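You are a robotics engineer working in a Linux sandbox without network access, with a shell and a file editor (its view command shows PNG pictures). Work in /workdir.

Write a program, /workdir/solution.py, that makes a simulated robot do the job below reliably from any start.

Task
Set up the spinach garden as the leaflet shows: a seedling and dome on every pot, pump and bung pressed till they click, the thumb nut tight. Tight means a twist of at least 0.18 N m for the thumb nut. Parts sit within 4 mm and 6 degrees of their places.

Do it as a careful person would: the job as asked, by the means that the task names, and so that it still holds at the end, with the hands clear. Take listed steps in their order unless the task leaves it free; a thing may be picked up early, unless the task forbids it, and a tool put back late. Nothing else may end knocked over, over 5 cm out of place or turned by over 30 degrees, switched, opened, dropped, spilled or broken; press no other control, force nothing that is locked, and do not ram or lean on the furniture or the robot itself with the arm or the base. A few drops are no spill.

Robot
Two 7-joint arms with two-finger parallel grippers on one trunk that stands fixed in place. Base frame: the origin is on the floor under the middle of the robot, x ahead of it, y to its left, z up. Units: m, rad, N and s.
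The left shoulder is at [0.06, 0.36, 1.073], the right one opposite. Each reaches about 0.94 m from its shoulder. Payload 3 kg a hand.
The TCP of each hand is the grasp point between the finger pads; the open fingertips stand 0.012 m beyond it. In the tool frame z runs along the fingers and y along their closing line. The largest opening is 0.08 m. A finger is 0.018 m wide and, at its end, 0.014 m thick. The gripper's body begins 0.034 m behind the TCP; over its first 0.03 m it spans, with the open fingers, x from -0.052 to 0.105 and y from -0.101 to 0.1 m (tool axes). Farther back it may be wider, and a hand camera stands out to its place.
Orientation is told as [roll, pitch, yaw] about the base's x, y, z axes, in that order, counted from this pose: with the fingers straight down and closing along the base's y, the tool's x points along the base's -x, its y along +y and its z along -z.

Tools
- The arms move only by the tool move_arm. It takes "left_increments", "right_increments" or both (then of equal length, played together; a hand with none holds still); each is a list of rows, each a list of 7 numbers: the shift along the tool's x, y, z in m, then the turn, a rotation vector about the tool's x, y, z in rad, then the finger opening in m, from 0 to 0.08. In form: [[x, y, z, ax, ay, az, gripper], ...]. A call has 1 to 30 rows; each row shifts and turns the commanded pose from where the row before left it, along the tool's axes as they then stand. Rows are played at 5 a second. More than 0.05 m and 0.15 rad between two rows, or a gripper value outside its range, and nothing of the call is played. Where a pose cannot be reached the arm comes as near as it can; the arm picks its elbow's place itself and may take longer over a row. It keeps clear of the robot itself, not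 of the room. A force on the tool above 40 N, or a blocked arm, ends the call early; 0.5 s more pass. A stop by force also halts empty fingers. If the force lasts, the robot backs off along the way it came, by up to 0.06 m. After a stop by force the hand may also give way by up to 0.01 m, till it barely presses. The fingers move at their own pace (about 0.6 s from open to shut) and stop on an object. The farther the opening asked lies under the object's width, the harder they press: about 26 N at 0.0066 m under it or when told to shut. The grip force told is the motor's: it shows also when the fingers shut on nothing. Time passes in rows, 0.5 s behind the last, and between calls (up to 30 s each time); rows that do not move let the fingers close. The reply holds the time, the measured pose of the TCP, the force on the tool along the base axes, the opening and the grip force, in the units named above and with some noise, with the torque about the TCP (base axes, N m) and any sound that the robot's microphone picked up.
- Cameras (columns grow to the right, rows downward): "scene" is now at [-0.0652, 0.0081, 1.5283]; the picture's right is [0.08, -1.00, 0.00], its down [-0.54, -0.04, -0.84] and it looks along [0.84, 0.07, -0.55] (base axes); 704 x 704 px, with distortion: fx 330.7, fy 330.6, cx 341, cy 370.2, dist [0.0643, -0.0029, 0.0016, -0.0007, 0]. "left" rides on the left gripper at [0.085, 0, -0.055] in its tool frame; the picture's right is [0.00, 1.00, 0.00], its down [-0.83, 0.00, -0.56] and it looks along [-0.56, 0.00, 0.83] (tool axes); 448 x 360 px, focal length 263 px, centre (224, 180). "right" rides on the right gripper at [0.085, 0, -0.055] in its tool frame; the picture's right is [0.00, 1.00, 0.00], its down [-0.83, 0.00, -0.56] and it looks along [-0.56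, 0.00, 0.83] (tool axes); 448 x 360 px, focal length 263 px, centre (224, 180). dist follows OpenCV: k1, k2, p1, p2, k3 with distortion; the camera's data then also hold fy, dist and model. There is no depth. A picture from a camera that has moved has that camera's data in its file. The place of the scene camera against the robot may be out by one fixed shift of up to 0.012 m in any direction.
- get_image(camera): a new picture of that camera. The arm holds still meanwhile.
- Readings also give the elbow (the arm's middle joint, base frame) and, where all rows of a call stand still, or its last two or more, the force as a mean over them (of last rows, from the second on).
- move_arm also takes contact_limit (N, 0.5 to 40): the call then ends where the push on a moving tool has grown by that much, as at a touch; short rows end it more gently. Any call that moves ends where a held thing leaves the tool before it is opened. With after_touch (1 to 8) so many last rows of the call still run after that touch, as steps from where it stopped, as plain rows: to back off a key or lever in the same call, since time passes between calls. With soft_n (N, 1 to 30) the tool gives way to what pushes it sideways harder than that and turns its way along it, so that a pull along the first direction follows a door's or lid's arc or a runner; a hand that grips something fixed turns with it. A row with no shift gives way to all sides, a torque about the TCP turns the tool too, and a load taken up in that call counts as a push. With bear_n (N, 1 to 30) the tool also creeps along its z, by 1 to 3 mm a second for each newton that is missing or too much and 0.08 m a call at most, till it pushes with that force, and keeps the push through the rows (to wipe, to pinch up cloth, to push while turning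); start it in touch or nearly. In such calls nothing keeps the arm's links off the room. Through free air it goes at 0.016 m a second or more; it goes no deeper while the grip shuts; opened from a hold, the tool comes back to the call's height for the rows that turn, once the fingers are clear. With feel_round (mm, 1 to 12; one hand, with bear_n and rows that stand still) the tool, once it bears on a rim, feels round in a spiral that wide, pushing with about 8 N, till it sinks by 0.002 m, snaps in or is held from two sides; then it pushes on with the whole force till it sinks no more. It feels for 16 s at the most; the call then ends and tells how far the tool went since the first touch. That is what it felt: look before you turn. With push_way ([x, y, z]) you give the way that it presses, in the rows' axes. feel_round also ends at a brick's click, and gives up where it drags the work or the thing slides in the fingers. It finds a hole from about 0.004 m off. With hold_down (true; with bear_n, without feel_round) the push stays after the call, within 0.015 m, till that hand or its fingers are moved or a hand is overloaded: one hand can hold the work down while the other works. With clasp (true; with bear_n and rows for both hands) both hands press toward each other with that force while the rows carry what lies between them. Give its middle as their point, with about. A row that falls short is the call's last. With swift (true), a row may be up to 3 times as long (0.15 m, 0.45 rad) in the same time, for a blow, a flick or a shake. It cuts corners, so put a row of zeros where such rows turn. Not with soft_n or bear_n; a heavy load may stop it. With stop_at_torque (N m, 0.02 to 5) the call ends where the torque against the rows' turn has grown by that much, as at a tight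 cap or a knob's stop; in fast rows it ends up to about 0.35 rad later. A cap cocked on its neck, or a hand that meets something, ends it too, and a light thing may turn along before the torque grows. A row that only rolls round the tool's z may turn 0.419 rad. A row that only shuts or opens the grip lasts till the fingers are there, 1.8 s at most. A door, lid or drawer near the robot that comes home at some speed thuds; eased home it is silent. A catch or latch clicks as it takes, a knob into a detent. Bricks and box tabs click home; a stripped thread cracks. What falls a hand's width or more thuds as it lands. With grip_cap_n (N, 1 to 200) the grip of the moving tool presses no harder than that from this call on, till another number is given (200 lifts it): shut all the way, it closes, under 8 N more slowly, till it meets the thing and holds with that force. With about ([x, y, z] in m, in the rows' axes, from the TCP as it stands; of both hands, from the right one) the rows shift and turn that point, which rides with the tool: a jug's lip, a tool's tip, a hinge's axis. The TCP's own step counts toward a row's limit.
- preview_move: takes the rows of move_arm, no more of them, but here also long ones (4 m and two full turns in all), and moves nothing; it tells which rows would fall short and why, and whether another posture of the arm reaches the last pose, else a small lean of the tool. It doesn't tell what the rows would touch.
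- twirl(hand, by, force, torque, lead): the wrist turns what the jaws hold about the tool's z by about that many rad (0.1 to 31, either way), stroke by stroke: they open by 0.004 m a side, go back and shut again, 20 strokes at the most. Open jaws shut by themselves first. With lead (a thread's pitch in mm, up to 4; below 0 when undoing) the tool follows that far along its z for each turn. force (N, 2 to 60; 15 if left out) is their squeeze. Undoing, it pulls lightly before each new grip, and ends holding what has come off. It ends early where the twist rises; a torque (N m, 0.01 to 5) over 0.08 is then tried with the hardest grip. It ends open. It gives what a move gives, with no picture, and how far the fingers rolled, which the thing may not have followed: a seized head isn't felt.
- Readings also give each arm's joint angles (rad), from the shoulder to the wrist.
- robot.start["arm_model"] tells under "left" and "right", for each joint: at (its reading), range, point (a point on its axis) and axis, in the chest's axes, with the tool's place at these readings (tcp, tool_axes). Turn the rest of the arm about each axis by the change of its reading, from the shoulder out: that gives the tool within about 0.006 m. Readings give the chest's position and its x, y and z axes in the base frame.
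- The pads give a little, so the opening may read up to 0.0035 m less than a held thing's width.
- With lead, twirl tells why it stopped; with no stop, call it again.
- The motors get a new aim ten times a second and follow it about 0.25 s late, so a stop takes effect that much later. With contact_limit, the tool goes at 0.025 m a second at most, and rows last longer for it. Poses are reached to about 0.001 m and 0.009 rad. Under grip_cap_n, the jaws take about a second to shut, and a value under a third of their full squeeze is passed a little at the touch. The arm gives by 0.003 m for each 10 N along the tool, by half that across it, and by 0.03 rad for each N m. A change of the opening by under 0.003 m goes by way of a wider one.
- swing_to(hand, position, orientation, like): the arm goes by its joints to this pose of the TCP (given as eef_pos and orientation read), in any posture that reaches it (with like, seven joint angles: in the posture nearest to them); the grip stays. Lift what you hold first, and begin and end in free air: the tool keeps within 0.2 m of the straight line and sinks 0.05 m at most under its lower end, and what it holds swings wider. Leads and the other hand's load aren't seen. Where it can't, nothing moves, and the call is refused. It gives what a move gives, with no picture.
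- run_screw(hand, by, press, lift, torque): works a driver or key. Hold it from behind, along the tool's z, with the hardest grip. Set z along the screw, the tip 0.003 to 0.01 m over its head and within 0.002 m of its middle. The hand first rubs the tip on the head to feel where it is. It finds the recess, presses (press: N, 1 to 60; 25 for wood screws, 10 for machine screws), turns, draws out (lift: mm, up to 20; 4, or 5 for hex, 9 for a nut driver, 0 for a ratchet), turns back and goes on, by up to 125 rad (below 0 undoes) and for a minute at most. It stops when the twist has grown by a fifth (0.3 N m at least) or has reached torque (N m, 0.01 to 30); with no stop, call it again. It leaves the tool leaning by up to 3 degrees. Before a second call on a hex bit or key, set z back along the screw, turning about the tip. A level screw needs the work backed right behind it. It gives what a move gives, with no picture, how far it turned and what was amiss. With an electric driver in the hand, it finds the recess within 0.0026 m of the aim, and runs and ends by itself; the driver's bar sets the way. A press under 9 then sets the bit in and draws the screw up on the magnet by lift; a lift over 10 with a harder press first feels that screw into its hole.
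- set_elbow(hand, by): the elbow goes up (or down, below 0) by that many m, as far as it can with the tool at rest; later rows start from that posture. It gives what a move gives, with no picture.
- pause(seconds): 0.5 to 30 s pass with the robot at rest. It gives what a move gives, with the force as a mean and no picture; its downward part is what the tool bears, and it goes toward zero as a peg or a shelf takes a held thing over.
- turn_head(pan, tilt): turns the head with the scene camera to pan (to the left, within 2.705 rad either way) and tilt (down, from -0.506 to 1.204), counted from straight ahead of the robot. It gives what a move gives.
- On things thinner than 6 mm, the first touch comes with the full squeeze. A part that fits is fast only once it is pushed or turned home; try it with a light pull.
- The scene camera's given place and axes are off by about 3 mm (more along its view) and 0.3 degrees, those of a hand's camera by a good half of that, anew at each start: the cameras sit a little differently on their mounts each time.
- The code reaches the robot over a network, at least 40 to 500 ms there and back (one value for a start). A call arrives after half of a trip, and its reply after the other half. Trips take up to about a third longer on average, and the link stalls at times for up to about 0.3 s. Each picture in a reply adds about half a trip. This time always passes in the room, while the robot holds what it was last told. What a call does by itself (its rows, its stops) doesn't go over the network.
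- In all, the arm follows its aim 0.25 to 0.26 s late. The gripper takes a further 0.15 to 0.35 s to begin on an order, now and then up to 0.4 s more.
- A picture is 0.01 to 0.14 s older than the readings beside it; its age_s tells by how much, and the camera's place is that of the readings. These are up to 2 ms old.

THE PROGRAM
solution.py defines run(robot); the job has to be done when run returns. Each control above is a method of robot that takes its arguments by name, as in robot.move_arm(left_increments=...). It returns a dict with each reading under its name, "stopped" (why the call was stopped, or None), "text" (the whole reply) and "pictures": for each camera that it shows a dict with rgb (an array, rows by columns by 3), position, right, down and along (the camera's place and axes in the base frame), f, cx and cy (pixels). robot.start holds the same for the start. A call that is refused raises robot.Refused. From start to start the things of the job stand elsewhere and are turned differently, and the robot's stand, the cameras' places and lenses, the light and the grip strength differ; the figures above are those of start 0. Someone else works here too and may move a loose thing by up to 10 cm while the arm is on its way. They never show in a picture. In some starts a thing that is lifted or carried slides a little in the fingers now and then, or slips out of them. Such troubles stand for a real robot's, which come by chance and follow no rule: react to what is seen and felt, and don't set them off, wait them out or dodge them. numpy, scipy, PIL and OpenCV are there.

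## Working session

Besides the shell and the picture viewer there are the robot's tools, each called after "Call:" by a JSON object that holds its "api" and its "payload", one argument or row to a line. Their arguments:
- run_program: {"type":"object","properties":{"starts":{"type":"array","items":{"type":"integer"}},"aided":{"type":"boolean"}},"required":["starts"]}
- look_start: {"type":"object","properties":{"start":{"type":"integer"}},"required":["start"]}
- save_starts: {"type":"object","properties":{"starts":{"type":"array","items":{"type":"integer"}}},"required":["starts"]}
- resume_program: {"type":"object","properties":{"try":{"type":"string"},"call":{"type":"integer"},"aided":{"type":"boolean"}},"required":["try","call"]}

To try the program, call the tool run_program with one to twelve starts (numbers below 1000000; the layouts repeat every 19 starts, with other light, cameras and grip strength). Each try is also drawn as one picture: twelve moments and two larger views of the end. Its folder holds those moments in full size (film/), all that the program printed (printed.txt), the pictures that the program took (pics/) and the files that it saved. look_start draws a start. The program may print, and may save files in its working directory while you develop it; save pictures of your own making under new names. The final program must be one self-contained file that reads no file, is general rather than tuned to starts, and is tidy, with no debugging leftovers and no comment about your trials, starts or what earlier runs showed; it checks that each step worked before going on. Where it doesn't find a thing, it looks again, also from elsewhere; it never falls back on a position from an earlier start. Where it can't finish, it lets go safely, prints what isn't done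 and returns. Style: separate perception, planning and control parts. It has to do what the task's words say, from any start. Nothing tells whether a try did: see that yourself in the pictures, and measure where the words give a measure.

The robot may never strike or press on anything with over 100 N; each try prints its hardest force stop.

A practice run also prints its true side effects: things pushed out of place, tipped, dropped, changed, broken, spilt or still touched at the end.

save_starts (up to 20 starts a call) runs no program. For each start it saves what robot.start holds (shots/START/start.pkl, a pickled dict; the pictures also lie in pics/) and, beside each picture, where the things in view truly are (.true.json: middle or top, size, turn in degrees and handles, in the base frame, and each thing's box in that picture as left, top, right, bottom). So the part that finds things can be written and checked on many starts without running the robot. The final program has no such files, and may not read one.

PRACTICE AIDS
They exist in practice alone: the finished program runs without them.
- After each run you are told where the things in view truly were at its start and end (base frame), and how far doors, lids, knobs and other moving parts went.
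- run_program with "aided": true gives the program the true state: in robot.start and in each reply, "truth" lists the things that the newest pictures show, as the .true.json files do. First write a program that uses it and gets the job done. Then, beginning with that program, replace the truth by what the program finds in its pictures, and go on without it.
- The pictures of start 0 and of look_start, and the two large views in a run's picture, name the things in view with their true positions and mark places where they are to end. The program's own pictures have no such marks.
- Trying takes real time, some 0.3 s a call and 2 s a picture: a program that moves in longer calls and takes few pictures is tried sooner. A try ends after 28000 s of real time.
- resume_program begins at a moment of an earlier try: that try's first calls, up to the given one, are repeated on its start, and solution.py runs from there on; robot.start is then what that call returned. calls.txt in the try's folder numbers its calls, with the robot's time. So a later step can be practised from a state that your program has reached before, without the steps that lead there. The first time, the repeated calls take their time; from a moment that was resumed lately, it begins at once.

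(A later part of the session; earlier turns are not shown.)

View /workdir/tmp/a.png

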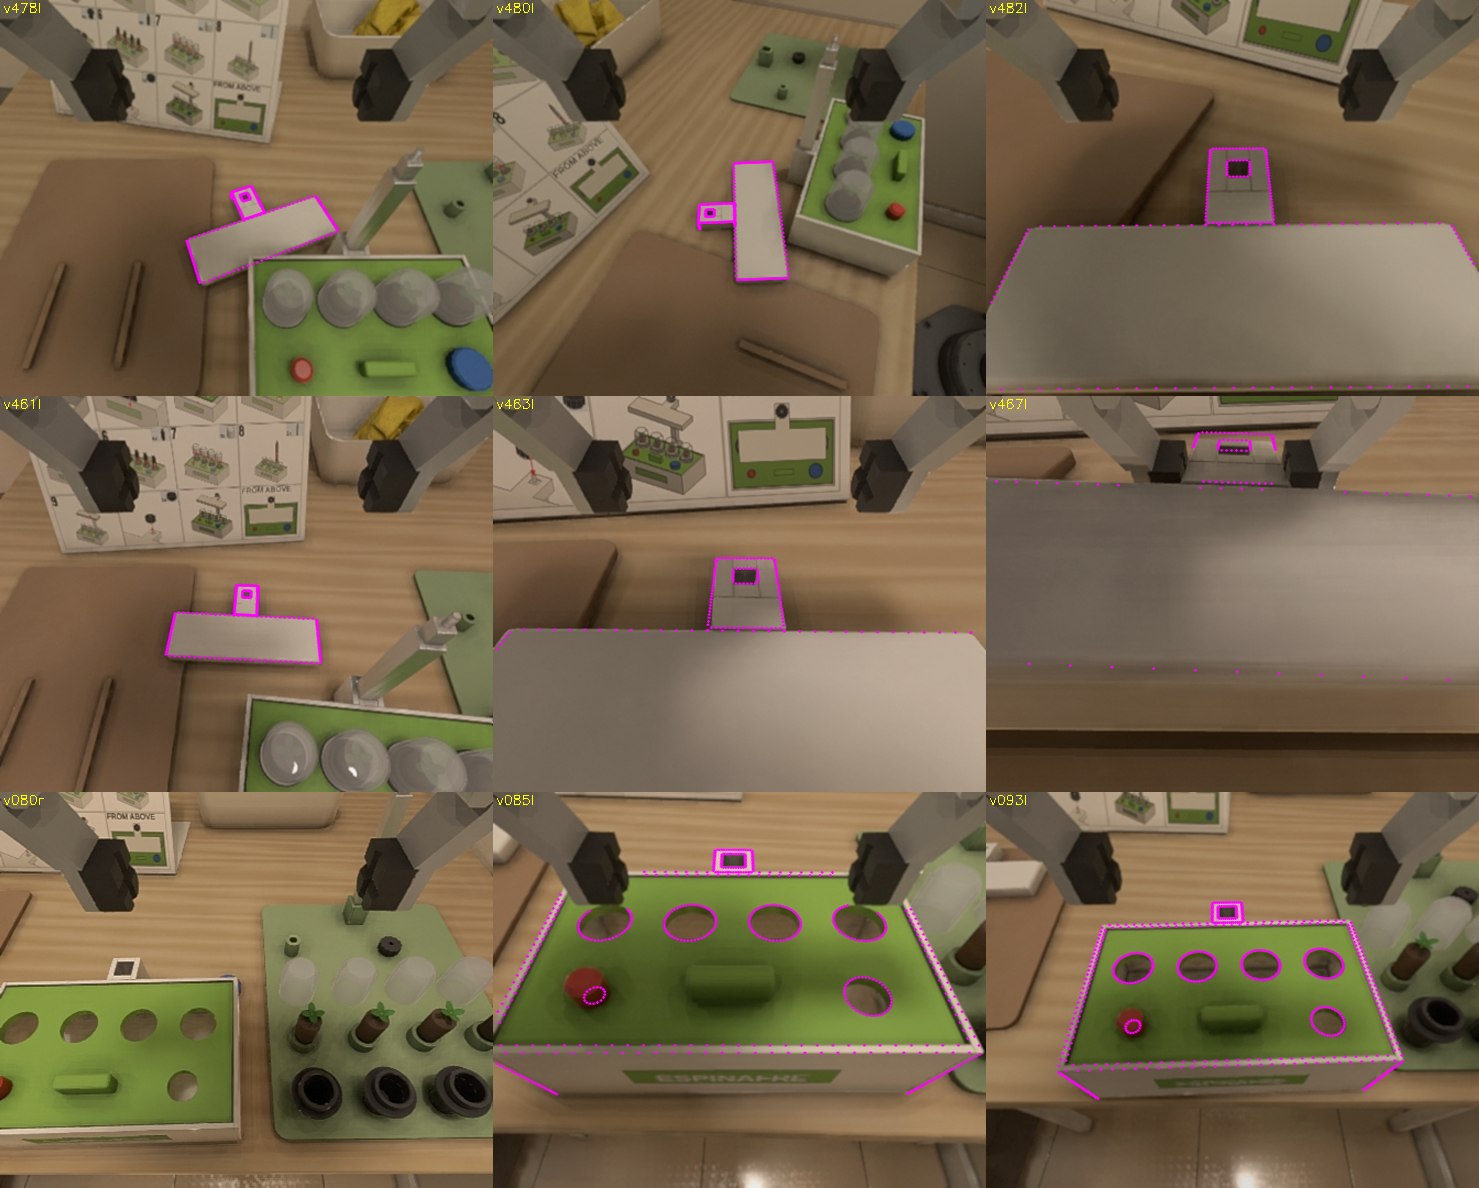

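```bash
cd /workdir; wc -l src/*.py; cat src/f_job.py
```

```text
  117 src/a_geometry.py
  212 src/b_shapes.py
  391 src/c_perception.py
  506 src/d_planning.py
  131 src/e_arm.py
  571 src/f_job.py
 1928 total
# =============================================================================
# Control: the job
# =============================================================================

ATTEMPTS = 10               # for each part
SPARE_STEPS = 6             # parts that may have to be fitted a second time
SWING = 0.15                # by which a part may swing in the fingers on its way
NUT_PITCH, NUT_TWIST = 1 * MM, 0.26
NUT_STROKE = (2.2, -1.3)    # headings between which the hand turns the nut
LAMP_SPRING = 0.02          # by which the lamp turns back when the nut is let go


class Job:
    """The steps of the work, each with its checks."""

    def __init__(self, robot):
        self.robot = robot
        self.arms = {side: Arm(robot, side) for side in SHOULDERS}
        self.steps = leaflet_steps()
        self.layout = None
        self.begin(None)

    def begin(self, step):
        self.step = step            # the step in hand
        self.grasp = None           # how its part was taken
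        self.grip = None            # pose of the held part in the tool frame
        self.imprint = None         # how it looked there
        self.failed = []            # grasps of it that did not work
        self.overviews = []         # views in which it was found after it had gone astray
        self.mistaken = []          # poses at which it turned out not to be
        self.lost = set()           # other loose parts that were not seen in their places then
        self.last_held = None       # where the hand was when something last went wrong

    # --- Moving about ---

    def surroundings(self, arm):
        """Relief of all that an arm has to keep clear of, the other hand included."""
        others = [(hand_shape(WIDE_OPEN), other.pose) for other in self.arms.values() if other is not arm]
        return self.layout.relief(self.step if arm.held_width else None, others=others)

    def travel(self, arm, goal, opening=None):
        """Goes to a pose clear of all that is known; at the end by feel, if it is narrow there."""
        span = self.grasp.opening if arm.held_width else opening or arm.opening
        relief, load, floor = self.surroundings(arm), np.zeros((0, 3)), max(arm.aim.p[2], goal.p[2])
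        if arm.held_width:
            load = self.grip @ self.step.shape.skin(4 * MM)
            load[:, 2] += SWING * np.abs(load[:, 0])
            floor = TABLE + TRAY_LEVEL + self.step.handling.top + TIP + 3 * MM
        way = plan_way(arm.side, arm.aim, goal, span, load, relief, floor)
        if way[-1].p[2] > goal.p[2] + 0.01 and relief.crowding(arm.side, goal, span)[0]:
            arm.follow(way, opening)
            if arm.descend((goal.p[2], 5 * MM)):
                raise Trouble("the hand met something")
            arm.play(arm.still(2))
        else:
            arm.follow([*way, goal], opening)

    def park(self, arm):
        """Takes a hand out of the other one's way; a part in it is kept low."""
        place, opening = self.layout.parking(arm.side), WIDE_OPEN
        if arm.held_width:
            body = np.vstack([arm_points(arm.side, place, self.grasp.opening, 8), self.grip @ self.step.shape.hull])
            place, opening = place.at_height(self.surroundings(arm).clear_height(place, body) + WAY_MARGIN), None
        if np.linalg.norm(place.p - arm.pose.p) > 0.01:
            self.travel(arm, place, opening)

    # --- Finding things ---

    def find_base(self, arm, shape, guess, turn):
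        """Pose of the tank, the tray or the deck at the start; if it is not plain, from other viewpoints too."""
        view = View(self.robot.start["pictures"][arm.side], arm.width, arm.mount)
        for offset in (0.0, 0.1, -0.1, None):
            found = search(view, shape, guess, 0.18, turn)
            if found and found[0].merit > SURE:
                return found[0].pose
            if offset is not None:
                arm.move(tool_pose((0.58, guess.p[1] + offset, TABLE + 0.33)), rest=2)
                view = arm.look()
        raise Trouble(f"the {shape.name} is not to be seen")

    def survey(self):
        """Finds the tank, the tray and the deck."""
        for side, arm in self.arms.items():
            arm.mount = mount_from_fingers(self.robot.start["pictures"][side], arm.width) or Pose()
        self.layout = Layout(self.steps,
                             self.find_base(self.arms["left"], TANK, upright(0.8, 0, TABLE), 0.6),
                             self.find_base(self.arms["right"], TRAY, upright(0.66, -0.3, TABLE + TRAY_LEVEL), 0.3),
                             self.find_base(self.arms["left"], DECK, upright(0.72, 0.3, TABLE + DECK_LEVEL), 0.35))

    def overview(self, arm, middle, yaw):
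        """A view from high up, or None if the arm cannot get there."""
        tool = viewpoint(arm.side, (*middle[:2], TABLE + 0.02 + 0.06 * self.layout.has(POST)), 0.36, yaw)
        if not can_reach(arm.side, tool) or any(self.surroundings(arm).crowding(arm.side, tool, WIDE_OPEN)):
            return None
        self.travel(arm, tool, WIDE_OPEN)
        return arm.look()

    def follow_neighbours(self, view, step):
        """Finds the loose parts anew that a falling one has pushed aside."""
        layout = self.layout
        for other, pose in layout.loose.items():
            covers = layout.things(step, other, *self.lost)
            seen = fit(view, other.shape, pose, covers=covers)
            if other is step or seen.in_view < 0.5 or seen.match > 0.45:
                continue
            found = search(view, other.shape, pose, 0.05, 0 if other.shape.is_round else 0.6, covers)
            found = [sighting for sighting in found if sighting.merit > 0.65 and is_vacant(other.shape, sighting.pose, covers)]
            if found:
                layout.loose[other] = found[0].pose
            else:
                self.lost.add(other)

    def hunt(self, step):
        """Looks from several sides for a part that is not where it was thought to be, standing or fallen."""
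        arm, layout, shape = self.arms[step.handling.side], self.layout, step.shape
        last = layout.loose[step]
        self.mistaken += [last] * bool(self.overviews)

        def credible(pose):
            x, y, _ = middle = pose @ shape.middle
            return (x > TABLE_FRONT and y > WALL and is_vacant(shape, pose, covers)
                    and 2 * sum(view.has_colour(shape, pose, covers, hidden=True) for view in views) > len(views)
                    and all(np.linalg.norm(middle - other @ shape.middle) > 5 * MM for other in self.mistaken))

        views, poses = [], []
        for spot, yaw in itertools.product(layout.spots_to_search(step, self.last_held), (0.0, QUARTER, -1.2)):
            view = self.overview(arm, spot, yaw)
            if view is None:
                continue
            views.insert(0, view)
            self.follow_neighbours(view, step)
            ground, covers = layout.relief(step, *self.lost), layout.things(step, *self.lost)
            for attitude, turn in attitudes(shape, False) + attitudes(shape, True) * (len(views) > 1):
                guess = Pose(spot, rotation(z=layout.home(step).yaw) @ attitude).at_height(TABLE + 0.02)
                found = search(view, shape, guess, 0.18, turn, covers, ground)
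                found = [sighting for sighting in found if sighting.match > 0.3 and credible(sighting.pose)]
                poses += [sighting.pose for sighting in found]
                if found and found[0].merit > 0.8:
                    break
            found = sorted((fit_fallen(views, shape, pose, covers) for pose in poses), key=merit, reverse=True)
            found = [sighting for sighting in found[:10] if credible(sighting.pose)]
            poses = [sighting.pose for sighting in found]
            if found and found[0].merit > (0.85, 0.7, SURE)[min(len(views), 3) - 1]:
                layout.loose[step], self.overviews = poses[0], views
                return
        raise Trouble("it is nowhere to be seen")

    def update_tank(self, view, covers=(), doubt=0.0):
        """Finds the tank anew; returns how far it was off. A change within the view's doubt is not believed."""
        layout = self.layout
        before, shape, covers = layout.tank, layout.tank_shape(), layout.parts(self.step) + list(covers)
        seen = locate(view, shape, before, covers, plain=1.0)
        if seen.match < 0.7:
            seen = max([seen] + search(view, shape, before, 0.12, 0.6), key=merit)
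        if seen.match < SURE:
            raise Trouble("the tank is not to be seen")
        change = apart(before, seen.pose) + 0.1 * abs(seen.pose.yaw - before.yaw)
        if change > doubt:
            layout.tank = seen.pose
        return change

    # --- The tank ---

    def move_tank(self, goal):
        """Slides the tank to a place: by the deck's handle, or else with the open fingers against its front wall."""
        arm, layout = self.arms["left"], self.layout

        def tool(tank, point, lift=0.0):
            return tool_pose(tank @ point, tank.yaw, lean_to_reach("left", tank @ entry, tank.yaw, lean)).moved(z=lift)

        self.park(self.arms["right"])
        for _ in range(4):
            entry, bearing, lean = layout.tank_hold(goal)
            self.travel(arm, tool(layout.tank, entry, 0.057), WIDE_OPEN)
            if self.update_tank(arm.look()) < 0.005:
                break
        start = layout.tank
        way = [upright(*(start.p + share * (goal.p - start.p)), start.yaw + turn * wrap(goal.yaw - start.yaw))
               for share, turn in ((0, 0), (0.5, 0.8), (1, 1))]
        arm.move(tool(start, entry, 0.027))
        try:
            if arm.descend((tool(start, entry).p[2], 0.004)):
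                raise Trouble("the fingers met something over the tank")
            if layout.has(DECK):
                arm.set_fingers(0.0)
            arm.move(*[tool(tank, bearing) for tank in way], tool(goal, entry), step=0.012)
            layout.tank = goal
        finally:
            arm.set_fingers(WIDE_OPEN)
            arm.rise(arm.aim.p[2] + 0.057, step=0.03)
        self.travel(arm, viewpoint("left", goal @ (0, 0, RIM_HEIGHT * MM), 0.24))
        self.update_tank(arm.look())
        self.park(arm)

    def fetch_tank(self):
        if self.layout.tank_is_astray():
            self.move_tank(self.layout.work_place())

    # --- Picking up and setting down ---

    def hover(self, step, grasp, relief):
        """Brings the open fingers over a grasp."""
        how = step.handling
        opening = WIDE_OPEN if step.shape in (DECK, LAMP) else grasp.opening
        tool = grasp.tool.moved(z=max(headroom(step, self.layout.loose[step]), 0.045 + TIP - how.point[2]) + 0.02)
        tool = tool.at_height(max(tool.p[2], relief.clear_height(tool, arm_points(how.side, tool, opening)) + WAY_MARGIN))
        try:
            self.travel(self.arms[how.side], tool, opening)
        except Trouble:
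            self.failed.append(grasp)
            raise

    def approach(self, step):
        """Brings the open fingers over a loose part; returns the grasp, planned on a picture from there."""
        layout, arm = self.layout, self.arms[step.handling.side]
        planned = None
        for _ in range(7):
            if place := plan_clearing(step, layout, self.failed):
                self.move_tank(place)
            part, relief = layout.loose[step], layout.relief(step)
            planned = plan_grasp(step, part, relief, self.failed, planned)
            if planned is None:
                raise Trouble("it is out of reach")
            self.hover(step, planned, relief)
            view, covers = arm.look(), layout.things(step, *self.lost)
            if self.overviews or self.last_held:
                seen = locate_astray(view, self.overviews, step.shape, part, covers)
            else:
                seen = locate(view, step.shape, part, covers)
            if seen.match < SURE:
                self.hunt(step)
                continue
            layout.loose[step] = seen.pose
            grasp = plan_grasp(step, seen.pose, relief, self.failed, planned)
            if grasp and grasp.is_like(planned, 0.15):
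                return grasp
        raise Trouble("it could not be found for sure")

    def take_hold(self, step):
        how, layout = step.handling, self.layout
        arm, grasp = self.arms[how.side], self.approach(step)
        part, tool = layout.loose[step], grasp.tool
        self.grasp, self.overviews = grasp, []
        clear = layout.relief(step).clear_height(tool, arm_points(how.side, tool, grasp.opening))
        arm.move(tool.at_height(max(clear, tool.p[2] + headroom(step, part)) + 0.008), opening=grasp.opening, step=0.02)
        if arm.descend((tool.p[2], 0.004)) and arm.pose.p[2] > tool.p[2] + 0.002:
            self.failed.append(grasp)
            raise Trouble("the fingers met something beside it")
        for _ in range(3):
            if arm.pose.p[2] < tool.p[2] - 0.9 * MM:
                arm.rise(arm.aim.p[2] + MM)
        arm.grasp(grasp.width, how.squeeze)
        self.grip = squared_grip(how, grasp.point, arm.pose, part)
        self.imprint = Imprint(arm.look(), step.shape, self.grip, layout.things(step))

    def check_grip(self, arm, view):
        """Follows a part that has slid in the fingers; True if it has."""
        narrower = arm.width < arm.held_width - 2.5 * MM
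        if self.imprint.holds(view) and not narrower:
            return False
        grip = slid_grip(view, self.step.shape, self.grip, 0.3 if narrower else SURE)
        if grip is None and narrower:
            raise Trouble("it has slid in the fingers")
        if grip is not None:
            self.grip, self.imprint, arm.held_width = grip, Imprint(view, self.step.shape, grip), arm.width
        return grip is not None

    def holding(self, place, height):
        """Tool pose that holds the part a height over a place."""
        return place.moved(z=height) @ self.grip.inverse()

    def release(self, step, place, opening):
        """Opens the fingers and draws back."""
        arm = self.arms[step.handling.side]
        arm.set_fingers(opening)
        self.layout.loose[step], self.last_held = place, None
        arm.rise(arm.aim.p[2] + headroom(step, place) + 0.03)

    def set_down(self, step):
        """Puts the held part on a free place, from where it can be taken with a better grip."""
        arm = self.arms[step.handling.side]
        layout, place, rest = plan_setting_down(step, self.grasp, self.grip, self.layout, self.failed)
        if layout is not self.layout:
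            self.move_tank(layout.tank)
        tool = self.holding(place, 0)
        self.failed.append(Grasp(tool, None, 0))
        self.travel(arm, tool.moved(z=0.045 if step.shape is POST else 0.025))
        if not arm.descend((tool.p[2] + 0.012, 3 * MM), (tool.p[2] - 0.025, MM), limit=2) or arm.pose.p[2] > tool.p[2] + 0.012:
            raise Trouble("it did not touch down")
        self.failed = []
        self.release(step, rest, max(step.girth, self.grasp.width) + FINGER_ROOM)

    # --- Setting in ---

    def find_lamp(self, view, covers=()):
        """Sighting of the lamp on the post, where it has some play."""
        tank = self.layout.tank
        pivot = tank @ self.steps[-1].seat
        guess = (tank @ self.steps[-2].seat).nudged(np.array([-0.002, 0, 0, 0, -0.025, 0]), pivot)
        return fit(view, LAMP, guess, ON_TENON, pivot, covers, reaches=(8, 5, 3, 2, 1.5))

    def pot_offset(self, view, step, held):
        """How far the pot under a seedling or dome stands off the middle of its hole."""
        pot = next(other for other in self.steps if other.shape is POT and other.number == step.number)
        seat = self.layout.tank @ pot.seat
        seen = fit(view, POT, seat, covers=self.layout.things(pot) + held)
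        return seen.pose.p - seat.p if seen.match > SURE and apart(seen.pose, seat) < 3 * MM else np.zeros(3)

    def seating(self, step):
        """The seat, turned to suit the grip, and whether the hand has room and reach there once the tank is at hand."""
        layout = self.layout
        if step.handling.side == "right" and layout.tank_is_astray():
            layout = layout.with_tank(layout.work_place())
        return plan_seating(step.handling, layout.tank @ step.seat, self.grip, self.grasp.opening, layout.relief(step))

    def carry(self, step):
        """Brings the held part over its seat, and returns the seat as seen from there."""
        how = step.handling
        arm = self.arms[how.side]
        for _ in range(5):
            if how.side == "right":
                self.fetch_tank()
            seat = self.seating(step)[0]
            self.travel(arm, self.holding(seat, how.hover))
            view = arm.look()
            if self.check_grip(arm, view):
                continue
            held = [(step.shape, view.tool @ self.grip)]
            if step.shape is NUT:
                lamp = self.find_lamp(view, held)
                if lamp.match > 0.4:
                    return Pose(lamp.pose @ (*np.array(LAMP_HOLE) * MM, 0), seat.R).at_height(seat.p[2])
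            tank_view, doubt = (self.arms["right"].look(), 0.004) if how.side == "left" else (view, 0.0)
            if self.update_tank(tank_view, held, doubt) < 0.005:
                seat = self.seating(step)[0]
                return seat.moved(*self.pot_offset(view, step, held)) if step.shape in (SEEDLING, DOME) else seat
        raise Trouble("it does not come to rest over its place")

    def press_home(self, step, floor):
        """Lowers the held part till it touches, and presses on where that is due; True if it is home."""
        how = step.handling
        arm, clicks = self.arms[how.side], step.shape in (PUMP, BUNG)
        touched = arm.descend((floor + how.entry + 0.003, 3 * MM), (floor + how.entry - 0.003, MM),
                              (floor + 0.003, 3 * MM), (floor - 0.005, MM))
        print("gap", step.name, round((arm.pose.p[2] - floor) * 1000, 1))  # DEV
        entered = 2 * MM < arm.pose.p[2] - floor < how.entry - 2.5 * MM and step.shape is not NUT
        if not arm.clicked if clicks else entered:
            touched = arm.descend((floor - 0.010, MM), limit=15 if clicks else 5)
            print("pressed", step.name, round((arm.pose.p[2] - floor) * 1000, 1))  # DEV
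        if clicks:
            return arm.clicked
        if not touched and not arm.descend((floor - 0.012, MM)):
            raise Trouble("nothing bears it in its place")
        return arm.pose.p[2] - floor < (8 * MM if step.shape is NUT else max(2.5 * MM, how.entry / 4))

    def insert(self, step, seat):
        """Lowers the held part into its place, trying round about if it lands on the rim."""
        how = step.handling
        arm, misses, bias = self.arms[how.side], [], np.zeros(2)
        for _ in range(14):
            wanted = next_offset(misses, how.play)
            seated = self.holding(seat.moved(*(wanted - bias)), 0)
            arm.move(seated.moved(z=how.entry + 0.012), step=0.02)
            if self.press_home(step, seated.p[2]):
                return
            missed = (arm.pose @ self.grip.p - seat.p)[:2]
            print("missed", np.round(missed * 1000, 1), np.round(wanted * 1000, 1))  # DEV
            bias += 0.6 * (missed - wanted)
            arm.rise(seated.p[2] + (how.hover if step.shape is PUMP else how.entry + 0.012))
            misses = [] if self.check_grip(arm, arm.look()) else misses + [missed]
        raise Trouble("it does not go in")

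    def turn_stroke(self, arm):
        """Turns the held nut as far as the wrist goes, slowly once the twist rises; True if it gets tight."""
        free = True
        while (left := heading(arm.pose) - NUT_STROKE[1]) > 0.1:
            if free:
                arm.roll(left, 0.15, NUT_PITCH, stop_at_torque=0.1)
                free = not arm.stopped
            else:
                arm.roll(0.08, 0.04, NUT_PITCH)
            if (twist := arm.twist) > NUT_TWIST:
                arm.play(arm.still(2))
                if twist + arm.twist > 2 * NUT_TWIST:
                    return True
        return False

    def tighten(self, step, seat):
        """Screws the nut down stroke by stroke till it is tight; if it binds on the way, it is turned back a little."""
        arm, first = self.arms["right"], NUT_STROKE[0]
        axis = (seat.p + (self.layout.tank @ step.seat).p) / 2 + (0, 0, step.handling.point[2])
        gap, binds = (arm.pose @ self.grip.p)[2] - seat.p[2], 0
        for _ in range(24):
            start = heading(arm.pose)
            tight = self.turn_stroke(arm)
            gap = max(0.0, gap - NUT_PITCH * (start - heading(arm.pose)) / (2 * np.pi))
            if tight:
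                print("tight", round(gap * 1000, 1), round(arm.twist, 2))  # DEV
                if gap < 3 * MM or binds == 2:
                    self.square_lamp(arm)
                    return
                binds += 1
                arm.roll(heading(arm.pose) - first, 0.15, NUT_PITCH)
                continue
            arm.set_fingers(step.handling.opening)
            arm.roll(heading(arm.pose) - first, 0.4)
            arm.move(tool_pose(axis + (0, 0, gap), first), rest=2)
            arm.grasp(step.handling.width)
        raise Trouble("it does not get tight")

    def square_lamp(self, arm):
        """Turns post and lamp back within their play, too lightly to undo the nut with which they have turned along."""
        angle = 0.05
        for _ in range(6):
            arm.roll(-angle, 0.02)
            view = arm.look()
            lamp = self.find_lamp(view, [(NUT, upright(*(view.tool.p - (0, 0, 0.017))))])
            angle = min(self.layout.tank.yaw + LAMP_SPRING - lamp.pose.yaw, 0.03)
            if lamp.match < SURE or angle < 0.008 or arm.twist < -0.07:
                return

    def sits(self, view, step, seat):
        """Whether a view shows a part on its seat."""
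        covers = self.layout.things(step)
        seen = self.find_lamp(view, covers) if step.shape is LAMP else fit(view, step.shape, seat, covers=covers)
        print("seen", step.name, np.round((seen.pose.p - seat.p) * 1000, 1), round(np.degrees(seen.pose.tilt), 1), round(seen.match, 2), round(seen.in_view, 2))  # DEV
        least, farthest = (0.35, 8 * MM) if step.shape is NUT else (0.5, 5 * MM)
        return seen.match > least and apart(seen.pose, seat) < farthest

    def let_go(self, step, seat):
        """Lets go of a part in its seat, and looks whether it sits."""
        how, layout = step.handling, self.layout
        arm = self.arms[how.side]
        self.release(step, seat, max(how.opening, self.grasp.opening))
        if step.shape is PUMP:
            self.park(arm)
        if not self.sits(arm.look(), step, seat):
            raise Trouble("it does not sit in its place")
        if step.shape in (PUMP, BUNG) and not arm.clicked:
            raise Trouble("it came loose again")
        del layout.loose[step]
        layout.fitted.append(step)
        if how.side == "left" or step.shape in (POST, NUT):
            self.park(arm)

    def fit_part(self, step):
        """Takes a part from wherever it is to its seat; False if it first had to be set down for a better grip."""
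        how, layout = step.handling, self.layout
        arm = self.arms[how.side]
        if how.side == "left":
            self.fetch_tank()
        self.take_hold(step)
        part, seat = layout.loose[step], layout.tank @ step.seat
        if apart(part, seat) < 4 * MM and part.tilt < 0.06 and part.p[2] < seat.p[2] + how.entry:
            seat = part.at_height(seat.p[2])
            home = step.shape is NUT or self.press_home(step, self.holding(seat, 0).p[2])
        else:
            home = False
        if not home:
            floor = arm.aim.p[2]
            arm.rise(floor + (0.04 if step.shape is POST else 0.015), step=0.008)
            if arm.width < arm.held_width - 2.5 * MM:
                arm.descend((floor - 2 * MM, 2 * MM), limit=2)
                self.release(step, part, self.grasp.opening)
                raise Trouble("it slid in the fingers as it was lifted")
            self.check_grip(arm, arm.look())
            if not self.seating(step)[1] or (0.03 < part.tilt < TOPPLED and how.wobble > 0.2):
                self.set_down(step)
                return False
            seat = self.carry(step)
            self.insert(step, seat)
        if step.shape is NUT:
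            self.tighten(step, seat)
        self.let_go(step, seat)
        return True

    # --- The whole job ---

    def free_hand(self, step):
        """Sets down what the hand holds, or else opens it and draws it back."""
        arm = self.arms[step.handling.side]
        self.last_held = arm.pose
        if arm.held_width:
            arm.rise(arm.aim.p[2] + 0.02)
            self.set_down(step)
            return
        try:
            arm.move(arm.aim.at_height(max(arm.aim.p[2] + 0.03, TABLE + 0.16)),
                     opening=max(arm.opening, step.handling.opening))
        except Trouble:
            self.park(arm)

    def complete(self, step):
        """Fits a part, starting anew when something goes wrong; returns whether all went smoothly."""
        self.begin(step)
        arm = self.arms[step.handling.side]
        arm.clicked, last = False, None
        for attempt in range(ATTEMPTS):
            try:
                if last:
                    would_not_go_in = arm.held_width
                    self.free_hand(step)
                    if would_not_go_in and not self.review():
                        return True
                last = None
                if self.fit_part(step):
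                    return attempt == 0
            except Trouble as trouble:
                print("TROUBLE", step.name, trouble)  # DEV
                last = trouble
        raise last or Trouble("no grip of it suits its place")

    def review(self):
        """Looks over the uppermost fitted parts; True if all sit. The others are to be fitted anew."""
        arm, layout = self.arms["right"], self.layout
        doubtful = layout.uppermost()
        if not doubtful:
            return True
        self.park(self.arms["left"])
        for tool in layout.review_poses():
            if doubtful:
                self.travel(arm, tool, WIDE_OPEN)
                view = arm.look()
                self.update_tank(view, doubt=2 * MM)
                doubtful = [step for step in doubtful if not self.sits(view, step, layout.tank @ step.seat)]
        for step in doubtful:
            print("TROUBLE review", step.name)  # DEV
            layout.fitted.remove(step)
            layout.loose[step] = layout.tank @ step.seat
        self.park(arm)
        return not doubtful

    def undone(self):
        return [step for step in self.steps if not self.layout or step not in self.layout.fitted]

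    def work(self):
        self.survey()
        for _ in range(3):
            with contextlib.suppress(Trouble):
                self.fetch_tank()
        for _ in range(len(self.steps) + SPARE_STEPS):
            if not self.undone():
                return
            smooth = self.complete(self.undone()[0])
            if not smooth or not self.undone() or self.undone()[0].shape is POST:
                self.review()
        raise Trouble("parts do not stay in their places")

    def give_up(self):
        """Leaves no part in the air and no hand on the work."""
        for arm in self.arms.values():
            with contextlib.suppress(Trouble, self.robot.Refused):
                if arm.held_width:
                    self.set_down(self.step)
            with contextlib.suppress(Trouble, self.robot.Refused):
                if arm.held_width:
                    arm.descend((TABLE + TIP, 4 * MM), limit=2)
                arm.set_fingers(min(arm.width + 0.015, WIDE_OPEN))
                arm.rise(max(arm.aim.p[2], TABLE + 0.2) + 0.04)


def run(robot):
    job = Job(robot)
    try:
        job.work()
    except Exception as trouble:
        job.give_up()
        print(f"Stopped{' at the ' + job.step.name if job.step else ''}: {trouble}.")
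        print("Not done:", ", ".join(step.name for step in job.undone()) or "the last check")
    else:
        print("The garden is set up.")
```

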